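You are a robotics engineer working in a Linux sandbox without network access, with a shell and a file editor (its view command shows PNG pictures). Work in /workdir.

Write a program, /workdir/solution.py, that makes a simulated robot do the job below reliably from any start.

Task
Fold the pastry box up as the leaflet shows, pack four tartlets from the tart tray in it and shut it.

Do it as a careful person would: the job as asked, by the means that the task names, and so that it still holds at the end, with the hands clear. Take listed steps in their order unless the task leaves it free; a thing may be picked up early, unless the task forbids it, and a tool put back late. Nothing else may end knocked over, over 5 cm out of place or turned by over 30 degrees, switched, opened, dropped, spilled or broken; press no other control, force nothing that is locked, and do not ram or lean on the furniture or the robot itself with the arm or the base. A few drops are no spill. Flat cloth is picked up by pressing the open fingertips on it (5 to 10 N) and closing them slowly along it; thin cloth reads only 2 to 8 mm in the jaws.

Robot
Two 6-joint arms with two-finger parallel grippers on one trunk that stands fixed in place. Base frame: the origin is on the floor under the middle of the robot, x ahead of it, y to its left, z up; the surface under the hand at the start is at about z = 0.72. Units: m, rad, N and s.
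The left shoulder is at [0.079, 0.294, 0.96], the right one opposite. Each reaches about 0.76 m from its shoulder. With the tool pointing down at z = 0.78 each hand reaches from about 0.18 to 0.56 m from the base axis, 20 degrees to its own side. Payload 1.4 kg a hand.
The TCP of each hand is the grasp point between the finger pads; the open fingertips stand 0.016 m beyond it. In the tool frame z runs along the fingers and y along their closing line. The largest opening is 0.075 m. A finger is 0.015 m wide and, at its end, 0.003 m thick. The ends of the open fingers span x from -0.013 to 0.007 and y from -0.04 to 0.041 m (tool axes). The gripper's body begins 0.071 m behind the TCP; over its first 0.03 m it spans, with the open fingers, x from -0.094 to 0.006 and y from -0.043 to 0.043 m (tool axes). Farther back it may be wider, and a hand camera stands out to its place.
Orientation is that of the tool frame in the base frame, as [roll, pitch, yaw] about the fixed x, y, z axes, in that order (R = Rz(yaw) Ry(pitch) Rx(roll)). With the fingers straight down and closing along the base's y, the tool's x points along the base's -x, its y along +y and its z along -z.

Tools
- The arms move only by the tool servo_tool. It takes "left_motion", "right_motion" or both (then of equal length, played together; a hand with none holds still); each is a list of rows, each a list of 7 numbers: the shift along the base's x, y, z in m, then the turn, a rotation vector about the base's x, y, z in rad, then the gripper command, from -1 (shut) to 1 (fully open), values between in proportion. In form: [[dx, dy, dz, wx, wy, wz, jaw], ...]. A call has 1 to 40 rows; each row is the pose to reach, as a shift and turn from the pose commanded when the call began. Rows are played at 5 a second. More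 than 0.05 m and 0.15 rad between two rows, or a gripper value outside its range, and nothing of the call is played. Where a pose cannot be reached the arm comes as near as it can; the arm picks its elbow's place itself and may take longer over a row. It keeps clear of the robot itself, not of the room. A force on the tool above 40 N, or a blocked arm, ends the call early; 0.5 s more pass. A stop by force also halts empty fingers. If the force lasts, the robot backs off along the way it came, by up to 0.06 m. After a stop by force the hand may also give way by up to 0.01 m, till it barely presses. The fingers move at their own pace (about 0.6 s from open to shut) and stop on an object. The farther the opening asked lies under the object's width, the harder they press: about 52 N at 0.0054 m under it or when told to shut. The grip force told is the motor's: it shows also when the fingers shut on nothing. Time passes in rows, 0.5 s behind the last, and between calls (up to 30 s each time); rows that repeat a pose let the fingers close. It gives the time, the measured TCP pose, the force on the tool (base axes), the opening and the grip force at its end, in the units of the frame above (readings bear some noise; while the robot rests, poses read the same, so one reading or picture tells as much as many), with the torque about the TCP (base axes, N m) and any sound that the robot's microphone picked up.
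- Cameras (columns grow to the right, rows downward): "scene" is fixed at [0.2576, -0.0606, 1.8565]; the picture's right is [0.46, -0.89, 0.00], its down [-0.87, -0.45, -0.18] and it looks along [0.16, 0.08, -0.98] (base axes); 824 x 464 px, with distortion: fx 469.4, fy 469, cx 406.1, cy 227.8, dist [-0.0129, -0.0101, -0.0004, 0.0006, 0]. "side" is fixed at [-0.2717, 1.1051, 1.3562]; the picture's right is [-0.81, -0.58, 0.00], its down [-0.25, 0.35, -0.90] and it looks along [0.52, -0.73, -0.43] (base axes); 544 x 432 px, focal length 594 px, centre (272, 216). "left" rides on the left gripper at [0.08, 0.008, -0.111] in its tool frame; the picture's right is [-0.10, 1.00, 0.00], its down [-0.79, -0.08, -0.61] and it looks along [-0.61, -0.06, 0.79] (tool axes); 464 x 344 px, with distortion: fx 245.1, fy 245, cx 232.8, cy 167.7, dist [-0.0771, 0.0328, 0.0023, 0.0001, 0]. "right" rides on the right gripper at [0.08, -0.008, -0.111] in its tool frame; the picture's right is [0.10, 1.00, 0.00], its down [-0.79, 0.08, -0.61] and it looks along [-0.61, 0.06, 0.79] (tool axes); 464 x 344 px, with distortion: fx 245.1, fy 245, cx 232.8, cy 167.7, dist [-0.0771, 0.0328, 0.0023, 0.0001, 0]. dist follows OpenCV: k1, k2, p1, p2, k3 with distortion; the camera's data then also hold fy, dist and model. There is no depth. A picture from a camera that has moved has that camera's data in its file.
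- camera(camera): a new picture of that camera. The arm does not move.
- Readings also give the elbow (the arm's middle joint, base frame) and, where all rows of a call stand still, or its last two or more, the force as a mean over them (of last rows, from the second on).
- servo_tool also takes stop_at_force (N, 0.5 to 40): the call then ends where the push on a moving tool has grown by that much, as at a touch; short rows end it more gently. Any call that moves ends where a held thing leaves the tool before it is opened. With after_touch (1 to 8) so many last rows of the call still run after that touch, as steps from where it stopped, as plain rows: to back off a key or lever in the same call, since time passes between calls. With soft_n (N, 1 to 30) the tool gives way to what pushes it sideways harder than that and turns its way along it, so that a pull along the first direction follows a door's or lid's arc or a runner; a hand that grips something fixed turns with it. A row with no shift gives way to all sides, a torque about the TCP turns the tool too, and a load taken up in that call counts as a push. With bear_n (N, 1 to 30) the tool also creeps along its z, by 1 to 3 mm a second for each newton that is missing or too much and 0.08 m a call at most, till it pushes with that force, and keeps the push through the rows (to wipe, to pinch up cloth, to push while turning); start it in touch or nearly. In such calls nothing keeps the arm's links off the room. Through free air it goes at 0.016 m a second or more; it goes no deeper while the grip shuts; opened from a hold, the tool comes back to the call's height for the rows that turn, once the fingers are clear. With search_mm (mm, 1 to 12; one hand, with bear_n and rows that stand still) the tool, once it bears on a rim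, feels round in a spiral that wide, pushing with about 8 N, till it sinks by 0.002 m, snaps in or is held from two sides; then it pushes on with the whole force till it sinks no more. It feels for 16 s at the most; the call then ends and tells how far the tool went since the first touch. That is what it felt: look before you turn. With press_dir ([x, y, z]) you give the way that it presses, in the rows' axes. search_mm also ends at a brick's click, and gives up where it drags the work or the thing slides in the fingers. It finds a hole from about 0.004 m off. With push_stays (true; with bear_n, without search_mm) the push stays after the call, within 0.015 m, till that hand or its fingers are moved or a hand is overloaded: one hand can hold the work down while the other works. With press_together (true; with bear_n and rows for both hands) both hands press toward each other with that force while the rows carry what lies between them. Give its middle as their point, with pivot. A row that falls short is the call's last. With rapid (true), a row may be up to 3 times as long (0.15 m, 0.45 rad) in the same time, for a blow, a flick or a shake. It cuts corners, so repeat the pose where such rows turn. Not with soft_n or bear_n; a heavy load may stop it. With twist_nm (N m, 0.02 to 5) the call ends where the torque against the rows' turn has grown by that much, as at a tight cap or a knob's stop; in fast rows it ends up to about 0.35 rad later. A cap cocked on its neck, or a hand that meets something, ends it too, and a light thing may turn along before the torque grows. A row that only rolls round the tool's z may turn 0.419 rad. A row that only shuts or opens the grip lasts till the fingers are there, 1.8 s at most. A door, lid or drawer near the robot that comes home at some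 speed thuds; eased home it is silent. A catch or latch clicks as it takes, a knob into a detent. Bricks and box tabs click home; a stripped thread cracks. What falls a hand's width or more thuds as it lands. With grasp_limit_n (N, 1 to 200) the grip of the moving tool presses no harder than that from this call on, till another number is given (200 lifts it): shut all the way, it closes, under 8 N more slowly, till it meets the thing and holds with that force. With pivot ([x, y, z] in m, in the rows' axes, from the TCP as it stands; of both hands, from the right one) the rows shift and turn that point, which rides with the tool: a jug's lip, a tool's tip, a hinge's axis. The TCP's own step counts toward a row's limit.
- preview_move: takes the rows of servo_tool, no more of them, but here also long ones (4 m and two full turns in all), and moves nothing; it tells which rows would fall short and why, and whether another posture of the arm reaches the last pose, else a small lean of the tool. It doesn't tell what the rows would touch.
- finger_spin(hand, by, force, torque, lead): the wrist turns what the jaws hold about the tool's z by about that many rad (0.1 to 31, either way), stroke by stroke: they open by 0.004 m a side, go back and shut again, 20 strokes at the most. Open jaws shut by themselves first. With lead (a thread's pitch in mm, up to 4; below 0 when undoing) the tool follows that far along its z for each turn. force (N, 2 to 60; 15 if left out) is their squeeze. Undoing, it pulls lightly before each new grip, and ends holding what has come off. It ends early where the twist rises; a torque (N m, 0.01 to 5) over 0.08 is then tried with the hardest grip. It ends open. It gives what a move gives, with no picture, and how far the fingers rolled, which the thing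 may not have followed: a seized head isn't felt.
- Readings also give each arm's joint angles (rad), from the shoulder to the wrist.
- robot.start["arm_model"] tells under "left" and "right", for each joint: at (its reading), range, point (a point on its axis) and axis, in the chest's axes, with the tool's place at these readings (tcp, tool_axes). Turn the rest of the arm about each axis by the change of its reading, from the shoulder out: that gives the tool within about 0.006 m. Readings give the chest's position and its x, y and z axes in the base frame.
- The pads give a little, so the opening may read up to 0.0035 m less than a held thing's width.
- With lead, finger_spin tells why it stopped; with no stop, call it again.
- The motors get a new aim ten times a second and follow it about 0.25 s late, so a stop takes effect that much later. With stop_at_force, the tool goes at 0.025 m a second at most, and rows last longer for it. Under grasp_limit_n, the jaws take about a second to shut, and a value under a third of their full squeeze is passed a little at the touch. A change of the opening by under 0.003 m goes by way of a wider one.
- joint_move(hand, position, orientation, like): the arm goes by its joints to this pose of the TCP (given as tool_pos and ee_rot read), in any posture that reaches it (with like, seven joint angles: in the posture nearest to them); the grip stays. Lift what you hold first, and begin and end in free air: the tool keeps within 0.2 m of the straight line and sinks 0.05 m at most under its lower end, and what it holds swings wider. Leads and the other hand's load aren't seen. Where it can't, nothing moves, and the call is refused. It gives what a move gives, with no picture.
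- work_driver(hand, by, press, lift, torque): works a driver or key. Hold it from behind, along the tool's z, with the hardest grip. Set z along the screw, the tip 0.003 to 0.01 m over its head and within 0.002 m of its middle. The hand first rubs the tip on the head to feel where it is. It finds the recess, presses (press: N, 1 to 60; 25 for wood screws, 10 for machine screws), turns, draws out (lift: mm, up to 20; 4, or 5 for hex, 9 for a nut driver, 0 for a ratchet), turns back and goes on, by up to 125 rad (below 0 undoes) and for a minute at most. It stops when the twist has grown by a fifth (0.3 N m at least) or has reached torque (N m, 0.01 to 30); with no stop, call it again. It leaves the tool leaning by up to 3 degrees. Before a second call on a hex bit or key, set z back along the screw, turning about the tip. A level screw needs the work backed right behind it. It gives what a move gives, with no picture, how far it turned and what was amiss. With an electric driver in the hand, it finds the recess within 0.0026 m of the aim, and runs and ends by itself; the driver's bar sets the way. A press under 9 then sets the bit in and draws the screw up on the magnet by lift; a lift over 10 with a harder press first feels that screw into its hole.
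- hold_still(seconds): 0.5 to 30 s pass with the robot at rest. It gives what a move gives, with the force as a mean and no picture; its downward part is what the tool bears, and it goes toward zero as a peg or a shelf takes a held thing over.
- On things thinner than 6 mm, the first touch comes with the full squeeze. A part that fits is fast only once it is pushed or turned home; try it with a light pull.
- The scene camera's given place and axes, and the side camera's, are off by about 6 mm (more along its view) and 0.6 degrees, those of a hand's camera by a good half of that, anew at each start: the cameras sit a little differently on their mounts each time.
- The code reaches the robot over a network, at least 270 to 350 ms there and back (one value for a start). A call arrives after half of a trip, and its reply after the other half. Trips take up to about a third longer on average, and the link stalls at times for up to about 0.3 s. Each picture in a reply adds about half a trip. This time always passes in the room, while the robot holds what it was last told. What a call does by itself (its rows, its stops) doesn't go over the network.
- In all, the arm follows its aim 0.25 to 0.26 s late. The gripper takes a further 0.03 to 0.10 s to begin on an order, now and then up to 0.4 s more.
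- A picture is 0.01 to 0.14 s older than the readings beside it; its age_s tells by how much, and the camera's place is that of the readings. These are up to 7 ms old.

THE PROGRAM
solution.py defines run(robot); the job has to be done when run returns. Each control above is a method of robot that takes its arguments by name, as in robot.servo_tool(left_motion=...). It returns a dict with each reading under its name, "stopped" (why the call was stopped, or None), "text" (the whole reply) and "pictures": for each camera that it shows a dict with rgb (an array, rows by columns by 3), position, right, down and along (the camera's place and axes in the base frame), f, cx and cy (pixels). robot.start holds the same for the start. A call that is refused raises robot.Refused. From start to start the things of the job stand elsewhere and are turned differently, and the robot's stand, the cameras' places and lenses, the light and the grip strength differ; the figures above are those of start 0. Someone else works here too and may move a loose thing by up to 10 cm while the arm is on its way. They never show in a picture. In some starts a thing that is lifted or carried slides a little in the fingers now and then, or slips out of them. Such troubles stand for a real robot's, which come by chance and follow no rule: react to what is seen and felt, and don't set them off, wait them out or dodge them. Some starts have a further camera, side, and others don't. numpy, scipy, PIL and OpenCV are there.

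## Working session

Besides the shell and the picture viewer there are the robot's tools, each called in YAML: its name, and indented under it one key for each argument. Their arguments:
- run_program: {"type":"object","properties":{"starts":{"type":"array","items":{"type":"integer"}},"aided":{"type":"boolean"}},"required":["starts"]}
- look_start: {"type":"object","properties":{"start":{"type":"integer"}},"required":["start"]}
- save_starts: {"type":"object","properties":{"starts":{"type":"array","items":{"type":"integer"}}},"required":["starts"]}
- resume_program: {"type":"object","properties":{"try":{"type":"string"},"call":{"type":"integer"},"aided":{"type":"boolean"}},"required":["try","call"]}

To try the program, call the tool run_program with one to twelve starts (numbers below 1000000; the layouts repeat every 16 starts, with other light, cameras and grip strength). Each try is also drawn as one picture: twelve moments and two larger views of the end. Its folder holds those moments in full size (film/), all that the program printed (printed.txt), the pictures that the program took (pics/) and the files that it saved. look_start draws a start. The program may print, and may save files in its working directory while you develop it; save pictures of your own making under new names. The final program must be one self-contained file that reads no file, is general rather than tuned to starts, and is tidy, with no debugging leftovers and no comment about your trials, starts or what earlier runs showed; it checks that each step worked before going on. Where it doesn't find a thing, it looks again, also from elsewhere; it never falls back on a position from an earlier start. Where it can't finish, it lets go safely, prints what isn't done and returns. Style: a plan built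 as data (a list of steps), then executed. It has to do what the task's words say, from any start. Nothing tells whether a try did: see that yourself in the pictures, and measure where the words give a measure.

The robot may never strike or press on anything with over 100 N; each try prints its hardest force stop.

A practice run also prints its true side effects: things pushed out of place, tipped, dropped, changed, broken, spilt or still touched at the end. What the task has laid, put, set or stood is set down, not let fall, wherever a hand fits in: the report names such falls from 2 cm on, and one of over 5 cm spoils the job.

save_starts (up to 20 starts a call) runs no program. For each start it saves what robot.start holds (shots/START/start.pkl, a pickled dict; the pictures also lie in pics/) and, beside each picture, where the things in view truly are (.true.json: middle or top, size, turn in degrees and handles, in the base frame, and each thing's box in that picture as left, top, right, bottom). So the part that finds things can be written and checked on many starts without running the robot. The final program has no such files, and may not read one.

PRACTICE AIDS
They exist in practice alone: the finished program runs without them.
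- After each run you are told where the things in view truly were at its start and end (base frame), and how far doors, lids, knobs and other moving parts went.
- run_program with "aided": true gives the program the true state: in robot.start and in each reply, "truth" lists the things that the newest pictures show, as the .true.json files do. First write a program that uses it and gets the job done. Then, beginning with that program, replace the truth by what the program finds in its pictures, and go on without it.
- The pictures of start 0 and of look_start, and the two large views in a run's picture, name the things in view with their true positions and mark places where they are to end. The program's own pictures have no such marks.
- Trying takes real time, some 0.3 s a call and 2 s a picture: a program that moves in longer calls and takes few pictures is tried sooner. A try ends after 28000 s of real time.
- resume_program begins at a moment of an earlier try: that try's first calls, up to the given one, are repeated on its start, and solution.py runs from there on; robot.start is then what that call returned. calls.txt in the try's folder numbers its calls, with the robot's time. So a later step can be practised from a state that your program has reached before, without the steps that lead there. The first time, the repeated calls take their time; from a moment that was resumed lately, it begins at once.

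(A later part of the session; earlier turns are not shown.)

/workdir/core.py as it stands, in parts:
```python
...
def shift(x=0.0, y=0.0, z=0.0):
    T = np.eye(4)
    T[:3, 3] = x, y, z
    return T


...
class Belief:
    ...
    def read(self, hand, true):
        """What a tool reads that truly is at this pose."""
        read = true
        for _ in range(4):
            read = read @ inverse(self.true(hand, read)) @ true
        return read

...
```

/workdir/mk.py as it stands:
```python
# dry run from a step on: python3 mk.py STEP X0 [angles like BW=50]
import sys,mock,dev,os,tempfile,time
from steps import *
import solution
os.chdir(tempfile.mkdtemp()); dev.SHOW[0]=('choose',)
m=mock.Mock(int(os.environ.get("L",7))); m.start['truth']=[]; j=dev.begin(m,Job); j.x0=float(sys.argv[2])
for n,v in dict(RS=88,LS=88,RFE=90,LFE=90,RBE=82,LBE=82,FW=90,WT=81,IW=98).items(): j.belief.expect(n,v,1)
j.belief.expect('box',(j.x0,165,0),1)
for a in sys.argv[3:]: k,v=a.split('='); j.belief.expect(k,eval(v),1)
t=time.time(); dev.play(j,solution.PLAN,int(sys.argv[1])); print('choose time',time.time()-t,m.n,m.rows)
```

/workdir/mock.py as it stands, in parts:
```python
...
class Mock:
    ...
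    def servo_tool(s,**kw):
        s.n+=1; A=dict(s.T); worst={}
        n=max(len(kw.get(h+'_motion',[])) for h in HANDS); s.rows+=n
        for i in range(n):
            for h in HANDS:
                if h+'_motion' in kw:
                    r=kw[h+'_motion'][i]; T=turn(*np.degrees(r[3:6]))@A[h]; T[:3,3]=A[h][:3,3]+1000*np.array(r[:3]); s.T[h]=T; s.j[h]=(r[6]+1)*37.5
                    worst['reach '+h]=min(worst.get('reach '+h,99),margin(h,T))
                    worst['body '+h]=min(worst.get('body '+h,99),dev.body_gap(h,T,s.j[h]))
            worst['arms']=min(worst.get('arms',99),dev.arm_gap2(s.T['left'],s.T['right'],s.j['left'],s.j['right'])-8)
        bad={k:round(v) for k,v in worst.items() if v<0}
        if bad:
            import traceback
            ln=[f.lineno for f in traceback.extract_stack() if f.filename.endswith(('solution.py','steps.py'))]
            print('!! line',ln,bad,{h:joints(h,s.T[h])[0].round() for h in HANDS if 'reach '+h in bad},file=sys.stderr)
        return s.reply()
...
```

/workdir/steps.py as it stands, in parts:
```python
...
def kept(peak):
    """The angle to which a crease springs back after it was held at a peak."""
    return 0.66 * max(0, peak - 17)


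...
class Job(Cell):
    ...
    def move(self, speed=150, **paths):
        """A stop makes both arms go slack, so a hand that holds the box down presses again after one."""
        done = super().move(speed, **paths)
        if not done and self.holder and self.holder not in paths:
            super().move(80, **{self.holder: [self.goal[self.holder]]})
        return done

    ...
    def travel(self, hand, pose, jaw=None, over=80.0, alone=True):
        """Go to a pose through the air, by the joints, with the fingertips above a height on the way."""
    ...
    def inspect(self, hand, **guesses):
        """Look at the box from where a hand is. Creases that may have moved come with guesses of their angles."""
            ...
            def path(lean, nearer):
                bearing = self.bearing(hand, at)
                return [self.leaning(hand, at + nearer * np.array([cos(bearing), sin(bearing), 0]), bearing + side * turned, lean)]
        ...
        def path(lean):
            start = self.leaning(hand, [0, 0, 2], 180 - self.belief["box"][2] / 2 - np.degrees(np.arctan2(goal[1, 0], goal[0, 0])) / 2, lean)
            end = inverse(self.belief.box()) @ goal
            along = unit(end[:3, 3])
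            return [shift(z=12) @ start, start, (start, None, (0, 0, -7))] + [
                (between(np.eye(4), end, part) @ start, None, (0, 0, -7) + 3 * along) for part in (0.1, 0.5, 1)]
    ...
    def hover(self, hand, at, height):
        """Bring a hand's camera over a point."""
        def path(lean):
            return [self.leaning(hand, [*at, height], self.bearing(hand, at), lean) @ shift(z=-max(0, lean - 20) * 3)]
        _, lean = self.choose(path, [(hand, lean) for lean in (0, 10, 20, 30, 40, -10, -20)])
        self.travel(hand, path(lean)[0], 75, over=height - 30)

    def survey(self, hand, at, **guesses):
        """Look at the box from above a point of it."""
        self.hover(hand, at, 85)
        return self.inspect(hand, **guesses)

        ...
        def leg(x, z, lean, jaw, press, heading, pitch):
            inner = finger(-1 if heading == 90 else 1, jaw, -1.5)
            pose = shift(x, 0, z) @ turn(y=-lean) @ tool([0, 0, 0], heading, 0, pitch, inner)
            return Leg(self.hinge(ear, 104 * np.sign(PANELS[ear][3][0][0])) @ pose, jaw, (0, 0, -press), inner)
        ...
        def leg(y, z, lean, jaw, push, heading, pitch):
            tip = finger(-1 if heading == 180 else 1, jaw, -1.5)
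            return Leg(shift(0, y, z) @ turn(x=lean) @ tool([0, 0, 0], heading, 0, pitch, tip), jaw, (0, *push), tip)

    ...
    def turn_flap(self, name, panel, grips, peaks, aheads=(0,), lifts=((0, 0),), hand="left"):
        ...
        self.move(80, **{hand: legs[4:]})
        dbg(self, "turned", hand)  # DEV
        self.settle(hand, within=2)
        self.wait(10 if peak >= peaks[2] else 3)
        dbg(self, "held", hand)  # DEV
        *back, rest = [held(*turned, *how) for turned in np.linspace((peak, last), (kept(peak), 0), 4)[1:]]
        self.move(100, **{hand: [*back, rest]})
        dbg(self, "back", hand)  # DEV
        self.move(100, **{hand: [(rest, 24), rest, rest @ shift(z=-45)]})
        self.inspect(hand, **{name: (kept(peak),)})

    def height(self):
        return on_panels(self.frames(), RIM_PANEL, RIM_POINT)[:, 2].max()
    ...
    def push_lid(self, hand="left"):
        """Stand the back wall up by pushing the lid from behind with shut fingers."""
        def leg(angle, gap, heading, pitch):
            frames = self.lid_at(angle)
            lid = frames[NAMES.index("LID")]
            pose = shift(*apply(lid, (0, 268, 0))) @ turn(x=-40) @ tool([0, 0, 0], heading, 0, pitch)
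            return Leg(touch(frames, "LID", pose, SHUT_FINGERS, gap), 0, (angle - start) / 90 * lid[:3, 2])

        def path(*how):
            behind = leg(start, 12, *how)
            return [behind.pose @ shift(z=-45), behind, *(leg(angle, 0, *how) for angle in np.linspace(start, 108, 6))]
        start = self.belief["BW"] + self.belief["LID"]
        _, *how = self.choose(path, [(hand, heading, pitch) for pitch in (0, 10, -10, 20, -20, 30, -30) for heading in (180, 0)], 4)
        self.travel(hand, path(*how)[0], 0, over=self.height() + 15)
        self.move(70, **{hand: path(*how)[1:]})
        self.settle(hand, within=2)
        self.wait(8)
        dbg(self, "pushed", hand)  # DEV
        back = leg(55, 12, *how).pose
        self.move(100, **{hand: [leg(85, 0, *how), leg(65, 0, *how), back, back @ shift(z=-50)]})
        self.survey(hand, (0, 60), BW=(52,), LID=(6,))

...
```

```bash
cd /workdir && python3 - <<'E'
s=open('steps.py').read()
s=s.replace("""        self.travel(hand, path(lean)[0], 75, over=height - 30)
""","""        self.travel(hand, path(lean)[0], 75, over=max(height - 30, self.height() + 15))
""")
s=s.replace("""        self.move(100, **{hand: [(rest, 24), rest, rest @ shift(z=-45)]})
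        self.inspect(hand, **{name: (kept(peak),)})

    def height""","""        self.move(100, **{hand: [(rest, 24), rest, rest @ shift(z=-45)]})
        self.inspect(hand, **{"BW": (self.belief["BW"] + 0.6 * last,), name: (kept(peak),)})

    def height""")
s=s.replace("""for angle in np.linspace(start, 108, 6))]
        start =""","""for angle in np.linspace(start, 122, 7))]
        self.survey(hand, (0, 60), BW=(25, 42))
        start =""")
s=s.replace("""        self.travel(hand, path(*how)[0], 0, over=self.height() + 15)
        self.move(70, **{hand: path(*how)[1:]})""","""        self.travel(hand, path(*how)[0], 0, over=self.height() + 15)
        self.inspect(hand)
        self.move(70, **{hand: path(*how)[1:]})""")
s=s.replace("""        back = leg(55, 12, *how).pose
        self.move(100, **{hand: [leg(85, 0, *how), leg(65, 0, *how), back, back @ shift(z=-50)]})
        self.survey(hand, (0, 60), BW=(52,), LID=(6,))""","""        back = leg(60, 12, *how).pose
        self.move(100, **{hand: [leg(105, 0, *how), leg(85, 0, *how), leg(68, 0, *how), back, back @ shift(z=-50)]})
        self.survey(hand, (0, 40), BW=(52,), LID=(10,))""")
open('steps.py','w').write(s)
E
python3 mk.py 29 385 BW=24 RW=57 LW=55 TUCK=89 'box=(385,175,5)' 2>&1 | tail -30
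```

```text
choose left 0 slack 40
choose left 180 10 slack 14
choose left 0 slack 39
Traceback (most recent call last):
  File "/workdir/mk.py", line 10, in <module>
    t=time.time(); dev.play(j,solution.PLAN,int(sys.argv[1])); print('choose time',time.time()-t,m.n,m.rows)
                   ~~~~~~~~^^^^^^^^^^^^^^^^^^^^^^^^^^^^^^^^^^
  File "/workdir/dev.py", line 140, in play
    f,*a=plan[job.step]; a=[x(job) if type(x).__name__=='At' else x for x in a]; f(job,*a); job.step+=1
                                                                                 ~^^^^^^^^
  File "/workdir/steps.py", line 390, in present
    hand, pressing = self.holder, self.goal[self.holder]
                                  ~~~~~~~~~^^^^^^^^^^^^^
KeyError: None
```

```bash
cd /workdir && python3 mk.py 36 385 BW=53 LID=10 RW=57 LW=55 TUCK=89 'box=(390,90,42)' 2>&1 | tail -30
```

```text
choose left 30 28 30 slack 14
choose right 90 28 15 slack 14
choose left 0 slack 24
choose left 180 0 slack 17
choose time 3.110300064086914 49 232
```

resume_program:
  try: "083_start7"
  call: 330
  aided: true

```text
start 7: the program ran to its end; ended at 1191 s after 193 calls; force stops 0; side effects: none; picture: runs/084_start7/film.png
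truly, at the start (base frame, m): pastry box middle [0.352, -0.018, 0.721], turned -15.0 degrees; tartlet middle [0.374, -0.299, 0.733], turned 121.0 degrees; pastry box inside top [0.352, -0.016, 0.723], turned -15.0 degrees; tartlet middle [0.521, -0.337, 0.733], turned 75.0 degrees; tartlet middle [0.299, -0.287, 0.733], turned 144.0 degrees; tartlet middle [0.446, -0.326, 0.733], turned 98.0 degrees; pastry box left side middle [0.255, 0.008, 0.721], turned to 0.0 degrees (shut 90.0, open 0.0); pastry box left front ear middle [0.227, -0.094, 0.721], turned to 0.0 degrees (shut 90.0, open 0.0); tart tray middle [0.41, -0.312, 0.724], turned 75.0 degrees; pastry box front wall middle [0.324, -0.12, 0.721], turned to -0.0 degrees (shut 90.0, open 0.0); hopper lid middle [0.36, -0.507, 0.736], turned -90.0 degrees; pastry box wall top middle [0.318, -0.141, 0.721], turned to 0.0 degrees (shut 90.0, open 0.0); pastry box inner wall middle [0.313, -0.161, 0.721], turned to 0.0 degrees (shut 90.0, open 0.0); pastry box left back ear middle [0.283, 0.109, 0.721], turned to 0.0 degrees (shut 90.0, open 0.0); pastry box back wall middle [0.379, 0.084, 0.721], turned to -0.0 degrees (shut 90.0, open 0.0); pastry box right side middle [0.448, -0.044, 0.721], turned to 0.0 degrees (shut 90.0, open 0.0)
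truly, at the end (base frame, m): pastry box middle [0.444, 0.206, 0.721], turned 42.0 degrees; tartlet middle [0.444, 0.25, 0.732], turned 128.0 degrees; pastry box inside top [0.443, 0.207, 0.723], turned 42.0 degrees; tartlet middle [0.486, 0.195, 0.732], turned 127.0 degrees; tartlet middle [0.394, 0.203, 0.732], turned 149.0 degrees; tartlet middle [0.437, 0.157, 0.732], turned -129.0 degrees; pump valve middle [0.27, -0.607, 0.73], turned -90.0 degrees; hopper lid middle [0.36, -0.507, 0.736], turned -90.0 degrees; seal ring middle [0.345, -0.607, 0.724], turned -90.0 degrees; dishcloth middle [0.315, 0.652, 0.725]; pump barrel middle [0.43, -0.607, 0.755], turned -90.0 degrees; pastry box right lid wing middle [0.445, 0.34, 0.828], turned to -5.7 degrees (shut 90.0, open 0.0); seal ring middle [0.345, -0.682, 0.724], turned -90.0 degrees; pastry box lid middle [0.378, 0.279, 0.825], turned to 62.1 degrees (shut 90.0, open 0.0); pastry box lid flap middle [0.399, 0.256, 0.902], turned to 89.3 degrees (shut 90.0, open 0.0); pastry box left lid wing middle [0.31, 0.219, 0.828], turned to -5.6 degrees (shut 90.0, open 0.0)
truly, parts that move: pastry box left side turns from 90 (shut) to 0 (open) degrees: 0 at the start, 0 to 89.2 on the way, 89 at the end; pastry box left front ear turns from 90 (shut) to 0 (open) degrees: 0 at the start, 0 to 90 on the way, 89.4 at the end; pastry box front wall turns from 90 (shut) to 0 (open) degrees: -0 at the start, -0 to 90.7 on the way, 89.2 at the end; pastry box wall top turns from 90 (shut) to 0 (open) degrees: 0 at the start, 0 to 84.5 on the way, 83.4 at the end; pastry box inner wall turns from 90 (shut) to 0 (open) degrees: 0 at the start, 0 to 96.6 on the way, 95.4 at the end; pastry box left back ear turns from 90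 (shut) to 0 (open) degrees: 0 at the start, 0 to 119.7 on the way, 87.4 at the end; pastry box back wall turns from 90 (shut) to 0 (open) degrees: -0 at the start, -0 to 90.7 on the way, 79.9 at the end; pastry box right side turns from 90 (shut) to 0 (open) degrees: 0 at the start, 0 to 90 on the way, 89.1 at the end
```

```bash
cd /workdir && sed -E 's/ +/ /g; s/ (RFE|LFE|FW|WT|IW)-?[0-9]+//g' runs/084*/all.txt | awk '/== step 29/{f=0} /== step 35/{f=1} NR<9||f{print}' | cut -c1-220
```

```text
resumed 083_start7/state_0330.pkl 0.0005
choose left 40 slack 10
332 see 0.98 d0.9 | box 1 1 1 y-0 t0 RS89 LS89 LBE82 BW24 LW55 
choose left 180 30 slack -0
334 see 0.87 d0.6 | box 0 2 1 y0 t0 RS89 LS89 LW55 TUCK89 
337 pushed | l -0.9 14.1 162.4 F 0 1 0 w0.0 g38 | box 0 2 2 y1 t0 LS89 LID31 RW57 LW55 TUCK89 
choose left 40 slack 3
340 see 0.84 d0.9 | box 0 3 2 y1 t0 LS89 LBE90 BW91 LID36 LW55 TUCK89 
== step 35 pack [] call 430 t1002 | box 2 3 1 y-0 t0 RS89 LS88 RBE84 LBE84 BW45 LW55 
choose left 30 28 15 slack 8
choose right -90 28 30 slack 7
433 see 0.92 d1.3 | box 3 3 1 y-0 t0 RS89 RBE84 BW45 LID16 RW57 LW55 TUCK89 
435 see 0.68 d1.0 | box -2 2 1 y0 t0 RS89 LS88 RBE84 LBE84 BW45 LID16 RW57 LW55 TUCK89 
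438 lag 1 0 0 / -1 -1 -0 | l 103.1 165.2 148.8 F -1 0 0 w0.0 g38 | r -102.9 165.2 149.0 F -1 -1 0 w0.0 g40 | box -2 2 1 y0 t0 RS89 LS88 RBE84 LBE84 BW45 LID16 RW57 LW55 TUCK89 
443 lag 1 0 -1 / -3 1 2 | l 83.4 160.9 152.8 F -0 1 -0 w0.0 g38 | r -82.7 157.4 149.6 F -3 1 -1 w0.0 g40 | box -0 -5 1 y-13 t0 RS88 LS88 RBE85 LBE85 BW48 LID17 RW58 LW57 TUCK89 
448 lag 2 0 0 / -0 0 -0 | l 81.2 5.3 142.3 F -0 1 0 w0.0 g38 | r -82.8 3.8 142.9 F 0 -1 0 w0.0 g40 | box -2 -11 1 y-16 t0 RS88 LS88 RBE90 LBE90 BW90 LID28 RW58 LW57 TUCK89 
453 lag 14 -0 0 / -11 1 -1 | l 69.2 -0.5 129.2 F 1 -0 0 w0.0 g38 | r -72.0 -18.7 130.2 F 0 -0 0 w0.0 g40 | box -6 -14 1 y-18 t0 RS88 LS88 RBE90 BW91 LID30 RW58 LW57 TUCK89 
458 lag 15 1 -4 / -11 0 2 | l 67.7 -24.4 99.1 F -1 4 6 w0.0 g38 | r -71.8 -41.6 92.9 F -0 -1 0 w0.0 g40 | box -6 -12 3 y-20 t1 RS88 LS88 RBE90 LID50 RW52 LW52 TUCK87 
463 lag -5 -1 -4 / 2 1 1 | l 86.4 -47.1 66.4 F 2 -0 7 w0.0 g38 | r -84.2 -43.3 61.5 F -1 -1 -1 w0.0 g40 | box -2 -20 2 y-22 t0 RS88 LS88 RBE92 LID65 RW25 LW25 TUCK88 
468 lag 0 -1 -0 / 1 -0 -0 | l 97.5 -43.5 62.8 F -2 -0 1 w0.0 g37 | r -97.9 -43.0 62.9 F 0 -0 -1 w0.0 g40 | box -2 -19 1 y-22 t0 RS88 LS88 RBE84 BW44 LID32 RW41 
choose left 0 slack 27
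 no truth for RW
 no truth for LW
472 see 0.10 d0.9 RW 57~1 LW 55~1 | box -2 -19 1 y-22 t0 RS88 LS88 RBE84 LBE84 BW44 LID32 
== step 36 lower_lid [] call 473 t1074 | box -2 -19 1 y-22 t0 RS88 LS88 RBE84 LBE84 BW44 LID32 
choose left 180 -20 slack -0
475 see 0.24 d0.7 | box -2 -19 1 y-22 t0 RBE84 LBE84 BW44 LID32 RW41 LW42 TUCK88 
477 aim 146 149 has 1 147 150 | l -0.7 146.5 179.5 F 1 2 1 w60.1 | box -2 -19 1 y-22 t0 LS88 RBE84 LBE84 BW44 LID32 RW41 LW42 TUCK88 
482 aim -33 79 has -0 -35 80 | l -1.4 -64.8 81.5 F -0 -1 4 w60.4 | box 51 -47 1 y-6 t0 LS88 LBE86 BW57 LID99 RW23 LW22 TUCK96 
487 aim -9 69 has -0 -13 71 | l -1.5 -43.3 72.6 F -2 0 6 w60.4 | box 52 -26 1 y-6 t0 RS88 LS88 LBE86 BW57 LID103 LW10 TUCK100 
492 aim -7 60 has -1 -15 66 | l -2.5 -45.1 64.3 F 1 -3 8 w60.2 | box 52 -26 1 y-6 t0 RS88 LS88 LBE86 BW58 LID105 TUCK102 
497 aim -3 49 has -2 -14 63 | l -3.8 -43.6 57.8 F 3 -9 11 w60.2 | box 51 -21 1 y-7 t0 RS88 LS88 LBE89 BW60 LID106 LW-7 TUCK105 
502 aim -12 45 has -3 -8 59 | l -4.7 -37.5 63.9 F -2 -1 10 w60.9 g4 | box 49 -13 1 y-7 t0 RS88 LS88 LBE94 BW63 LID105 LW-13 TUCK92 
507 aim -45 42 has -0 -45 53 | l -1.9 -46.8 54.2 F -1 1 7 w3.8 | box 51 -23 1 y-4 t0 RS88 LS88 LBE104 BW71 LID103 LW-22 TUCK89 
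512 aim -52 40 has -2 -49 46 | l -3.8 -50.5 47.2 F -1 1 13 w3.8 | box 51 -23 1 y-5 t0 RS89 LS89 LBE113 BW75 LID102 LW-26 TUCK89 
 no truth for BW
515 see 0.97 d0.8 BW 68~1 | box 2 3 1 y0 t0 LS89 LBE87 LID80 RW-6 LW-6 TUCK89 
517 left alone | box 71 71 1 y1 t0 LID62 RW-6 LW-6 TUCK89 
519 left alone | box 71 71 1 y1 t0 LID62 RW-6 LW-6 TUCK89 
521 left alone | box 71 71 1 y1 t0 LID62 RW-6 LW-6 TUCK89 
== step 37 shut [] call 523 t1190 | box 71 71 1 y1 t0 LID62 RW-6 LW-6 TUCK89 
```

View /workdir/runs/084_start7/film.png

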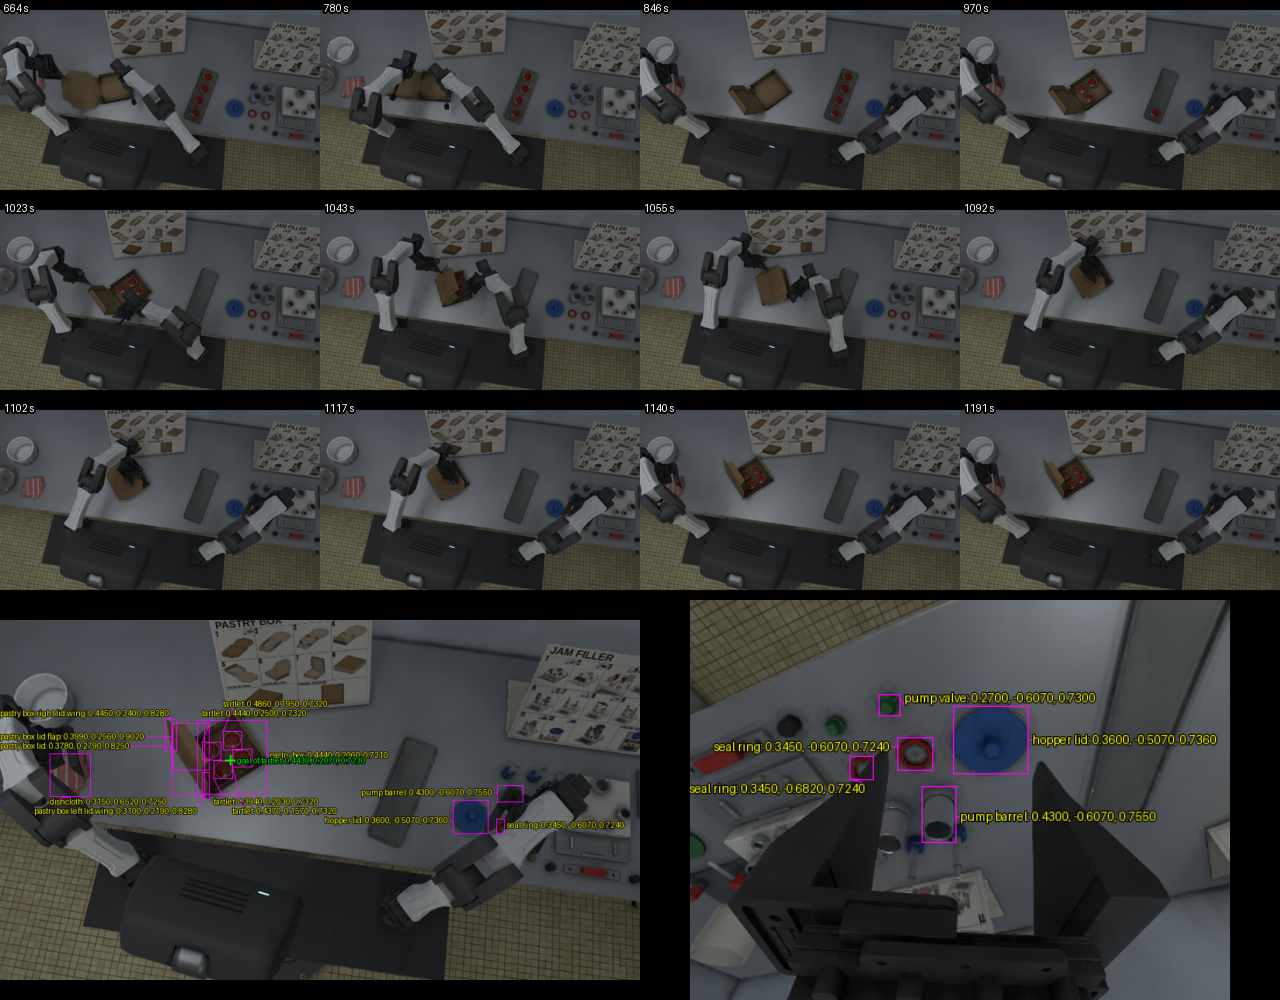

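```bash
cd /workdir && ls runs/084*/pics | tail -32 | tr '\n' ' '; cat mont.py | head -30; cat fits.py
```

```text
518_scene.json 518_scene.png 523_scene.json 523_scene.png 527_left.json 527_left.png 530_left.json 530_left.png 532_scene.json 532_scene.png 537_scene.json 537_scene.png 542_scene.json 542_scene.png 547_scene.json 547_scene.png 552_scene.json 552_scene.png 557_scene.json 557_scene.png 562_scene.json 562_scene.png 567_scene.json 567_scene.png 570_left.json 570_left.png 572_scene.json 572_scene.png 574_scene.json 574_scene.png 576_scene.json 576_scene.png import cv2, numpy as np, sys
def mont(files, cols, out, scale=1.0, gain=1.0):
    ims=[cv2.imread(f) for f in files]
    h=max(i.shape[0] for i in ims); w=max(i.shape[1] for i in ims)
    rows=(len(ims)+cols-1)//cols
    M=np.zeros((rows*h,cols*w,3),np.uint8)
    for k,i in enumerate(ims):
        i=np.clip(i.astype(float)*gain,0,255).astype(np.uint8)
        cv2.putText(i,files[k].split('/')[-1][:-4] if 'shots' not in files[k] else files[k].split('/')[1],(3,14),0,0.45,(0,255,255),1)
        M[k//cols*h:k//cols*h+i.shape[0],k%cols*w:k%cols*w+i.shape[1]]=i
    if scale!=1: M=cv2.resize(M,None,fx=scale,fy=scale,interpolation=cv2.INTER_AREA if scale<1 else cv2.INTER_CUBIC)
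    cv2.imwrite(out,M)
if __name__=='__main__':
    mont(sys.argv[5:],int(sys.argv[2]),sys.argv[1],float(sys.argv[3]),float(sys.argv[4]))
import cv2,numpy as np,sys,glob,os
run=sorted(glob.glob('/workdir/runs/*'))[-1] if sys.argv[1]=='-' else glob.glob(f'/workdir/runs/{int(sys.argv[1]):03d}_*')[0]
fs=[f'{run}/fit{int(n):03d}.png' for n in sys.argv[4:]] or sorted(glob.glob(run+'/fit*.png'))
cols=int(sys.argv[2]); sc=float(sys.argv[3]); ims=[]
for f in fs:
    i=cv2.resize(cv2.imread(f),None,fx=sc,fy=sc,interpolation=cv2.INTER_AREA); cv2.putText(i,os.path.basename(f)[:-4],(3,14),0,0.5,(0,255,255),1); ims.append(i)
h=max(i.shape[0] for i in ims); w=max(i.shape[1] for i in ims)
M=np.zeros(((len(ims)+cols-1)//cols*h,min(cols,len(ims))*w,3),np.uint8)
for k,i in enumerate(ims): M[k//cols*h:k//cols*h+i.shape[0],k%cols*w:k%cols*w+i.shape[1]]=i
cv2.imwrite('/workdir/v/a.png',M); print(len(ims),M.shape)
```

```bash
cd /workdir && ls runs/084*/pics | grep png | tail -28 | head -16 | tr '\n' ' '; python3 - <<'E'
import cv2,numpy as np,glob
d='runs/084_start7/'
fs=sorted(glob.glob(d+'pics/*scene.png'))[-16:-10]
print(fs)
ims=[cv2.resize(np.clip(cv2.imread(f)[60:300,150:450].astype(float)*1.9,0,255).astype(np.uint8),None,fx=1.5,fy=1.5,interpolation=cv2.INTER_CUBIC) for f in fs]
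A=np.vstack([np.hstack(ims[:3]),np.hstack(ims[3:6])])
B=np.hstack([cv2.resize(cv2.imread(d+f'fit{n}.png'),(675,500),interpolation=cv2.INTER_AREA) for n in (433,435)])
cv2.imwrite('v/a.png',np.vstack([B,A]))
E
```

```text
465_right.png 467_scene.png 469_right.png 471_right.png 483_right.png 487_left.png 489_right.png 493_scene.png 498_scene.png 503_scene.png 508_scene.png 513_scene.png 518_scene.png 523_scene.png 527_left.png 530_left.png ['runs/084_start7/pics/503_scene.png', 'runs/084_start7/pics/508_scene.png', 'runs/084_start7/pics/513_scene.png', 'runs/084_start7/pics/518_scene.png', 'runs/084_start7/pics/523_scene.png', 'runs/084_start7/pics/532_scene.png']
```

View /workdir/v/a.png

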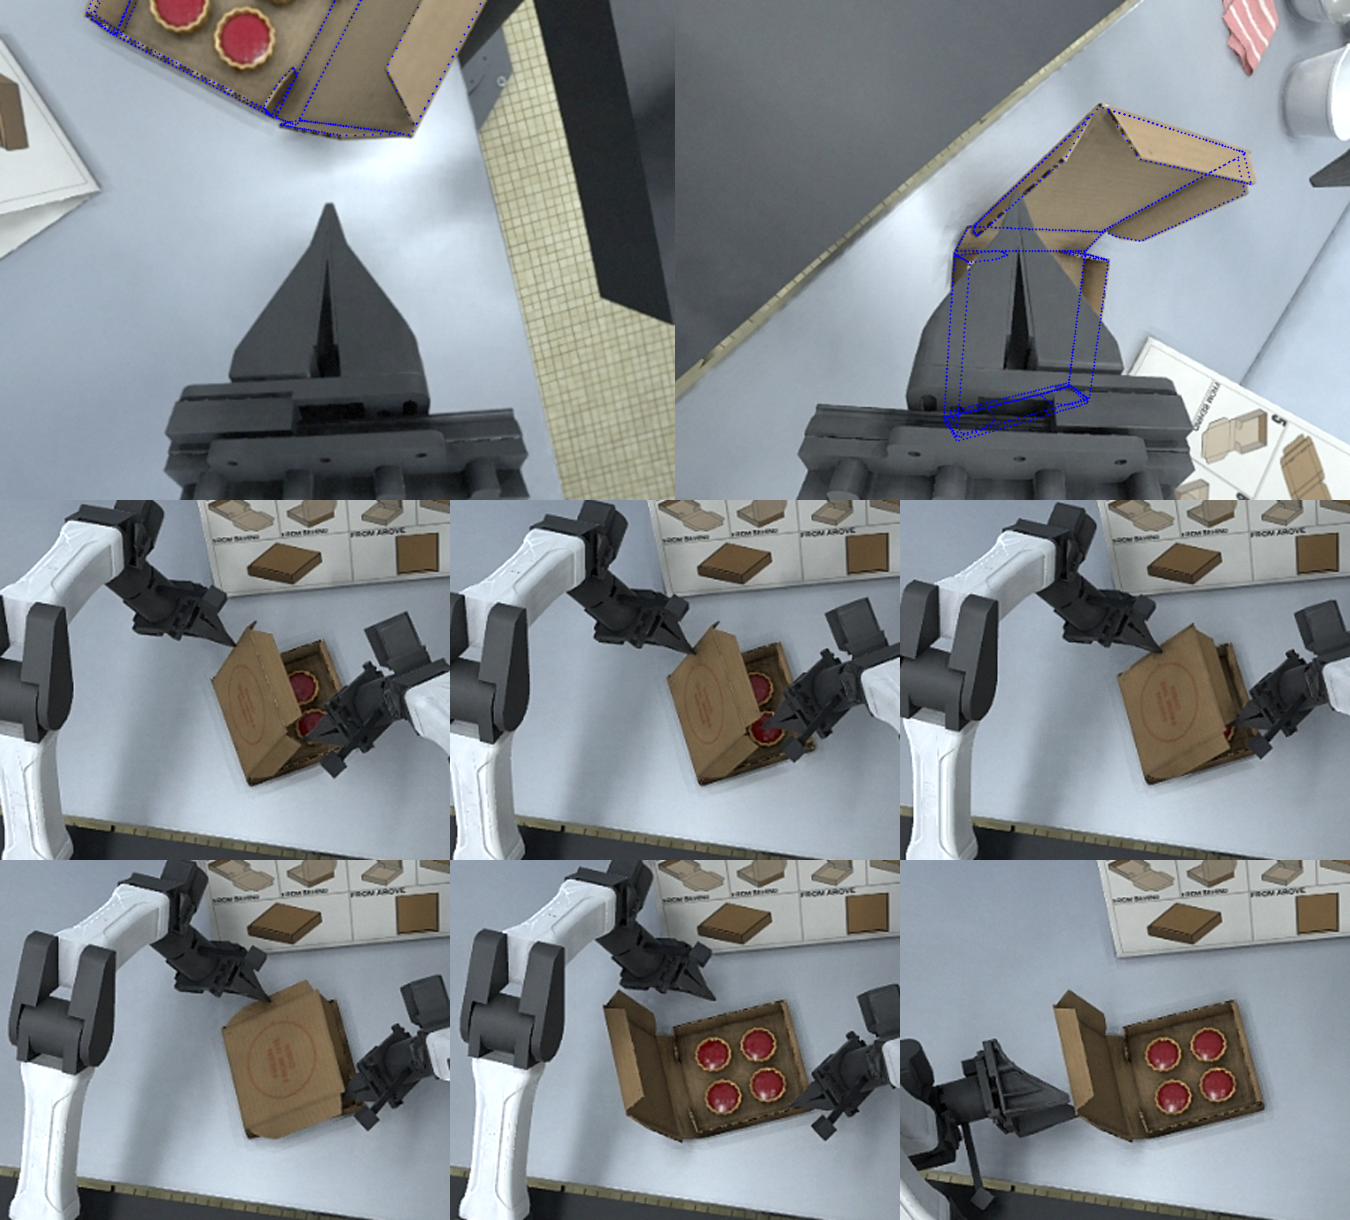

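```bash
cd /workdir && for r in 079 080 081 082; do echo "--- $r"; sed -E 's/ +/ /g; s/ (RFE|LFE|FW|WT|IW|RS|LS)-?[0-9]+//g' runs/$r*/all.txt | tail -24 | cut -c1-175; done
```

```text
--- 079
resumed 078_start7/state_0445.pkl 0.0008
choose left 180 10 slack 14
449 aim 279 47 has -3 280 46 | l -3.3 279.6 45.7 F 0 -0 -0 w0.0 g40 | box -2 -2 1 y0 t0 RW90 LW86 TUCK90 
450 aim 21 169 has -1 20 169 | l -1.2 20.3 168.7 F 1 0 0 w0.0 g39 | box -2 -2 1 y0 t0 LID26 RW90 LW86 TUCK90 
453 alone | l -1.5 19.9 168.3 F 0 1 -0 w0.0 g40 | box -3 -3 1 y1 t0 RBE90 LBE90 BW91 LID26 RW89 LW86 TUCK90 
455 aim -20 139 has -1 -22 139 | l -0.5 -21.6 138.6 F -0 1 1 w0.0 g40 | box -2 -8 1 y1 t0 BW91 LID45 RW89 LW86 TUCK90 
456 aim -48 96 has -0 -47 94 | l -0.3 -47.1 94.1 F -3 1 1 w0.0 g40 | box -2 -8 1 y1 t0 LID67 RW89 LW86 TUCK90 
457 aim -44 81 has 0 -46 82 | l 0.3 -45.8 81.7 F 0 0 1 w0.0 g40 | box -2 -8 1 y1 t0 LID72 RW89 LW86 TUCK90 
459 aim -40 70 has 1 -40 69 | l 0.8 -40.0 69.1 F 2 -1 0 w0.0 g40 | box -2 -7 1 y1 t0 LID77 RW89 LW86 TUCK90 
463 aim -35 60 has 1 -36 63 | l 1.3 -35.5 63.3 F -0 -0 6 w0.0 g41 | box -2 -7 1 y1 t0 LID80 RW89 LW86 TUCK90 
467 aim -29 51 has 2 -32 62 | l 1.7 -31.7 61.6 F -2 0 11 w0.0 g40 | box -2 -7 1 y1 t0 LID86 RW89 LW86 TUCK82 
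471 aim -29 41 has 2 -31 61 | l 1.6 -31.2 60.8 F -4 1 19 w0.0 g40 | box -2 -7 1 y1 t0 LID86 RW89 LW86 TUCK82 
472 pressed | l 1.8 -31.3 60.8 F -2 1 19 w0.0 g40 | box -2 -7 1 y1 t0 LID86 RW89 LW86 TUCK82 
 no truth for BW
474 see 1.00 d0.4 BW 76~1 | box -0 4 1 y0 t0 LID68 RW89 LW86 TUCK82 
== step 37 shut [] call 477 t1110 | box -0 4 1 y0 t0 LID52 LW86 TUCK82 
--- 080
resumed 078_start7/state_0445.pkl 0.0008
choose left 180 10 slack 15
450 aim 278 43 has -4 277 43 | l -5.2 276.4 43.1 F 1 1 -0 w0.0 g39 | box -2 -2 1 y0 t0 LBE77 RW90 LW86 TUCK90 
452 aim 23 166 has -1 23 164 | l -2.1 22.6 164.0 F 3 1 0 w0.0 g41 | box -2 -2 1 y0 t0 BW91 LID27 RW90 LW86 TUCK90 
455 alone | l -2.8 21.6 164.0 F 0 1 0 w0.0 g40 | box -3 -3 1 y1 t0 RBE90 LBE90 BW91 LID26 RW89 LW86 TUCK90 
458 aim -49 100 has 1 -50 101 | l -0.8 -64.3 97.2 F 1 1 2 w30.2 | box -1 -60 1 y6 t0 BW91 LID64 RW89 LW86 TUCK90 
459 seen | box -1 -60 1 y6 t0 BW91 LID64 RW89 LW86 TUCK90 
460 aim -39 81 has -2 -39 81 | l -3.5 -52.9 75.9 F -1 -0 0 w30.2 | box -1 -59 1 y6 t0 BW90 LID74 RW89 LW86 TUCK90 
461 seen | box -1 -59 1 y6 t0 BW90 LID74 RW89 LW86 TUCK90 
465 aim -39 67 has -0 -37 72 | l -1.9 -50.0 65.9 F 0 -0 12 w30.0 | box -1 -59 1 y6 t0 BW84 LID86 RW89 LW86 TUCK83 
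466 seen | box -1 -59 1 y6 t0 BW84 LID86 RW89 LW86 TUCK83 
470 aim -39 53 has -1 -38 75 | l -2.1 -50.8 67.0 F -1 -1 11 w30.0 | box -1 -59 1 y6 t0 BW84 LID86 RW89 LW86 TUCK82 
471 seen | box -1 -59 1 y6 t0 BW84 LID86 RW89 LW86 TUCK82 
475 aim -48 42 has -1 -40 55 | l -3.0 -54.8 56.4 F -2 6 19 w30.1 | box -1 -60 1 y6 t0 LBE90 BW91 LID79 RW89 LW86 TUCK91 
476 seen | box -1 -60 1 y6 t0 LBE90 BW91 LID79 RW89 LW86 TUCK91 
480 aim -52 40 has -1 -57 56 | l -2.2 -59.2 56.4 F -3 1 22 w4.7 g3 | box 0 -60 1 y6 t0 BW84 LID86 RW89 LW86 TUCK83 
481 seen | box 0 -60 1 y6 t0 BW84 LID86 RW89 LW86 TUCK83 
482 pressed | l -1.3 -58.5 56.6 F -3 1 20 w4.6 g3 | box 0 -60 1 y6 t0 BW84 LID86 RW89 LW86 TUCK82 
484 see 0.96 d0.6 | box -1 -1 1 y-1 t0 RBE88 LBE88 BW74 LID65 RW89 LW86 TUCK83 
== step 37 shut [] call 487 t1116 | box 0 -1 1 y-1 t0 LID52 LW86 
--- 081
resumed 078_start7/state_0445.pkl 0.0008
choose left 180 10 slack 14
449 aim 281 48 has -4 281 47 | l -5.1 281.0 47.0 F -1 -1 -0 w0.0 g40 | box -2 -2 1 y0 t0 LBE77 RW90 LW86 TUCK90 
452 aim 20 171 has -1 20 170 | l -2.9 20.0 169.8 F -1 1 -0 w0.0 g40 | box -2 -2 1 y0 t0 BW91 LID26 RW90 LW86 TUCK90 
455 alone | l -2.6 19.6 170.2 F -0 1 0 w0.0 g40 | box -2 -3 1 y1 t0 RBE90 LBE90 BW91 LID26 RW89 LW86 TUCK90 
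458 see 0.93 d1.3 | box -1 4 1 y1 t0 BW91 LID60 RW89 LW86 TUCK90 
458 aim -28 96 has 4 -6 96 | l 1.9 -30.6 113.6 F -2 1 1 w60.4 | box -1 4 1 y1 t0 BW91 LID60 RW89 LW86 TUCK90 
462 aim -34 84 has -0 -35 82 | l -1.7 -64.6 83.8 F 0 1 0 w60.4 | box -2 -15 1 y2 t0 BW91 LID69 RW89 LW86 TUCK90 
466 aim -8 73 has -1 -7 73 | l -2.6 -36.8 74.8 F 1 -1 -0 w60.4 | box -2 5 1 y1 t0 BW86 LID78 RW89 LW86 TUCK90 
467 seen | box -2 5 1 y1 t0 BW86 LID78 RW89 LW86 TUCK90 
471 aim -5 59 has 3 -5 59 | l 1.6 -34.5 56.9 F 0 -1 0 w60.4 | box 1 11 1 y2 t0 BW85 LID86 RW89 LW86 TUCK90 
472 seen | box 1 11 1 y2 t0 BW85 LID86 RW89 LW86 TUCK90 
476 aim 1 49 has 3 -2 49 | l 1.7 -31.4 43.5 F -0 -1 2 w60.4 | box 1 16 1 y2 t0 BW86 LID92 RW89 LW86 TUCK92 
477 seen | box 1 16 1 y2 t0 BW86 LID92 RW89 LW86 TUCK92 
481 aim -12 45 has -3 -13 42 | l -4.4 -42.3 46.7 F 0 -0 1 w60.4 | box 1 15 1 y2 t0 BW89 LID92 RW89 LW87 TUCK90 
482 seen | box 1 15 1 y2 t0 BW89 LID92 RW89 LW87 TUCK90 
484 aim -45 42 has -1 -45 41 | l -2.9 -47.1 41.0 F -3 3 2 w3.3 | box 1 14 1 y2 t0 BW90 LID91 RW89 LW87 TUCK90 
485 seen | box 1 14 1 y2 t0 BW90 LID91 RW89 LW87 TUCK90 
489 aim -52 40 has -2 -44 37 | l -3.1 -46.4 37.1 F -3 2 6 w3.5 | box 1 14 1 y2 t0 BW91 LID92 RW89 LW87 TUCK90 
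490 seen | box 1 14 1 y2 t0 BW91 LID92 RW89 LW87 TUCK90 
491 pressed | l -3.5 -47.3 37.2 F -1 1 6 w3.1 | box 1 14 1 y2 t0 BW91 LID92 RW89 LW87 TUCK90 
 no truth for BW
493 see 0.64 d0.5 BW 119~1 | box -0 -5 1 y-0 t0 RBE86 LID54 RW89 LW87 TUCK90 
== step 37 shut [] call 496 t1128 | box -0 -4 1 y1 t0 LID40 RW89 LW86 TUCK80 
--- 082
resumed 078_start7/state_0445.pkl 0.0008
choose left 180 10 slack 14
449 aim 281 48 has -3 280 47 | l -4.9 279.8 46.8 F -0 -1 -0 w0.0 g40 | box -2 -2 1 y0 t0 LBE77 RW90 LW86 TUCK90 
450 aim 20 171 has -1 19 170 | l -2.3 19.0 169.8 F 0 0 1 w0.0 g39 | box -2 -2 1 y0 t0 BW91 LID26 RW90 LW86 TUCK90 
453 alone | l -2.5 18.8 169.8 F 1 1 0 w0.0 g41 | box -3 -3 1 y1 t0 RBE90 LBE90 BW91 LID26 RW89 LW86 TUCK90 
456 see 0.92 d0.5 | box -0 4 1 y0 t0 BW91 LID62 RW89 LW86 TUCK90 
456 aim -28 96 has 2 -8 94 | l -0.1 -32.6 111.5 F 0 1 -1 w60.3 | box -0 4 1 y0 t0 BW91 LID62 RW89 LW86 TUCK90 
459 aim -34 84 has 1 -35 83 | l -0.8 -64.8 85.3 F 2 -1 1 w60.3 | box 0 -15 1 y2 t0 BW91 LID68 RW89 LW86 TUCK90 
462 aim -8 73 has -1 -8 73 | l -2.6 -37.9 74.1 F 2 -1 0 w60.3 | box -0 5 1 y1 t0 BW87 LID76 RW89 LW86 TUCK90 
466 aim -5 59 has 2 -4 59 | l 0.3 -33.5 56.5 F 2 -2 0 w60.3 | box 3 14 1 y1 t0 BW86 LID85 RW89 LW86 TUCK90 
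470 aim 1 49 has 1 -2 50 | l -0.2 -31.2 43.9 F -0 0 1 w60.3 | box 3 16 1 y1 t0 BW85 LID91 RW89 LW86 TUCK92 
474 aim -12 45 has -2 -13 43 | l -3.2 -42.3 48.2 F 2 -1 -1 w60.3 | box 3 16 1 y1 t0 BW89 LID91 RW89 LW87 TUCK90 
476 aim -45 42 has -1 -44 41 | l -2.6 -46.4 41.5 F -1 0 1 w3.5 | box 3 15 1 y1 t0 BW90 LID91 RW89 LW87 TUCK90 
480 aim -52 40 has -1 -45 37 | l -2.6 -47.1 37.2 F -1 1 6 w3.7 | box 3 15 1 y1 t0 BW91 LID92 RW89 LW87 TUCK90 
488 pressed | l -1.9 -49.0 37.2 F -0 1 5 w3.7 | box 3 13 1 y2 t0 BW91 LID92 RW89 LW87 TUCK89 
490 up 3 | l 5.6 -56.1 44.6 F -0 0 -0 w3.7 | box 4 12 1 y2 t0 BW89 LID91 RW89 LW87 TUCK89 
492 up 10 | l 8.1 -55.1 54.7 F 0 -1 -0 w3.7 | box 4 12 1 y2 t0 BW87 LID89 RW89 LW87 TUCK89 
494 up 30 | l 10.5 -40.3 74.8 F 1 -0 -0 w3.7 | box 4 13 1 y2 t0 BW84 LID84 RW89 LW87 TUCK89 
496 up 60 | l 10.3 -14.6 104.6 F -0 -0 -0 w3.7 | box 4 13 1 y2 t0 BW80 LID73 RW89 LW87 TUCK89 
498 up 100 | l 8.1 18.9 142.8 F -0 0 0 w3.7 | box 4 13 1 y2 t0 BW70 LID64 RW89 LW87 TUCK89 
500 up 150 | l 9.6 58.8 192.6 F 0 0 -1 w3.7 | box 4 13 1 y2 t0 RBE86 LBE86 BW54 LID57 RW89 LW87 TUCK89 
502 up 200 | l 9.2 98.4 243.2 F -1 -0 -0 w3.7 | box 4 13 1 y2 t0 RBE86 LBE86 BW54 LID57 RW89 LW87 TUCK89 
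504 up 200 | l 9.0 138.2 305.4 F -1 -0 -1 w3.7 | box 4 13 1 y2 t0 RBE86 LBE86 BW54 LID57 RW89 LW87 TUCK89 
== step 37 shut [] call 505 t1371 | box 4 13 1 y2 t0 RBE86 LBE86 BW54 LID57 RW89 LW87 TUCK89 
```

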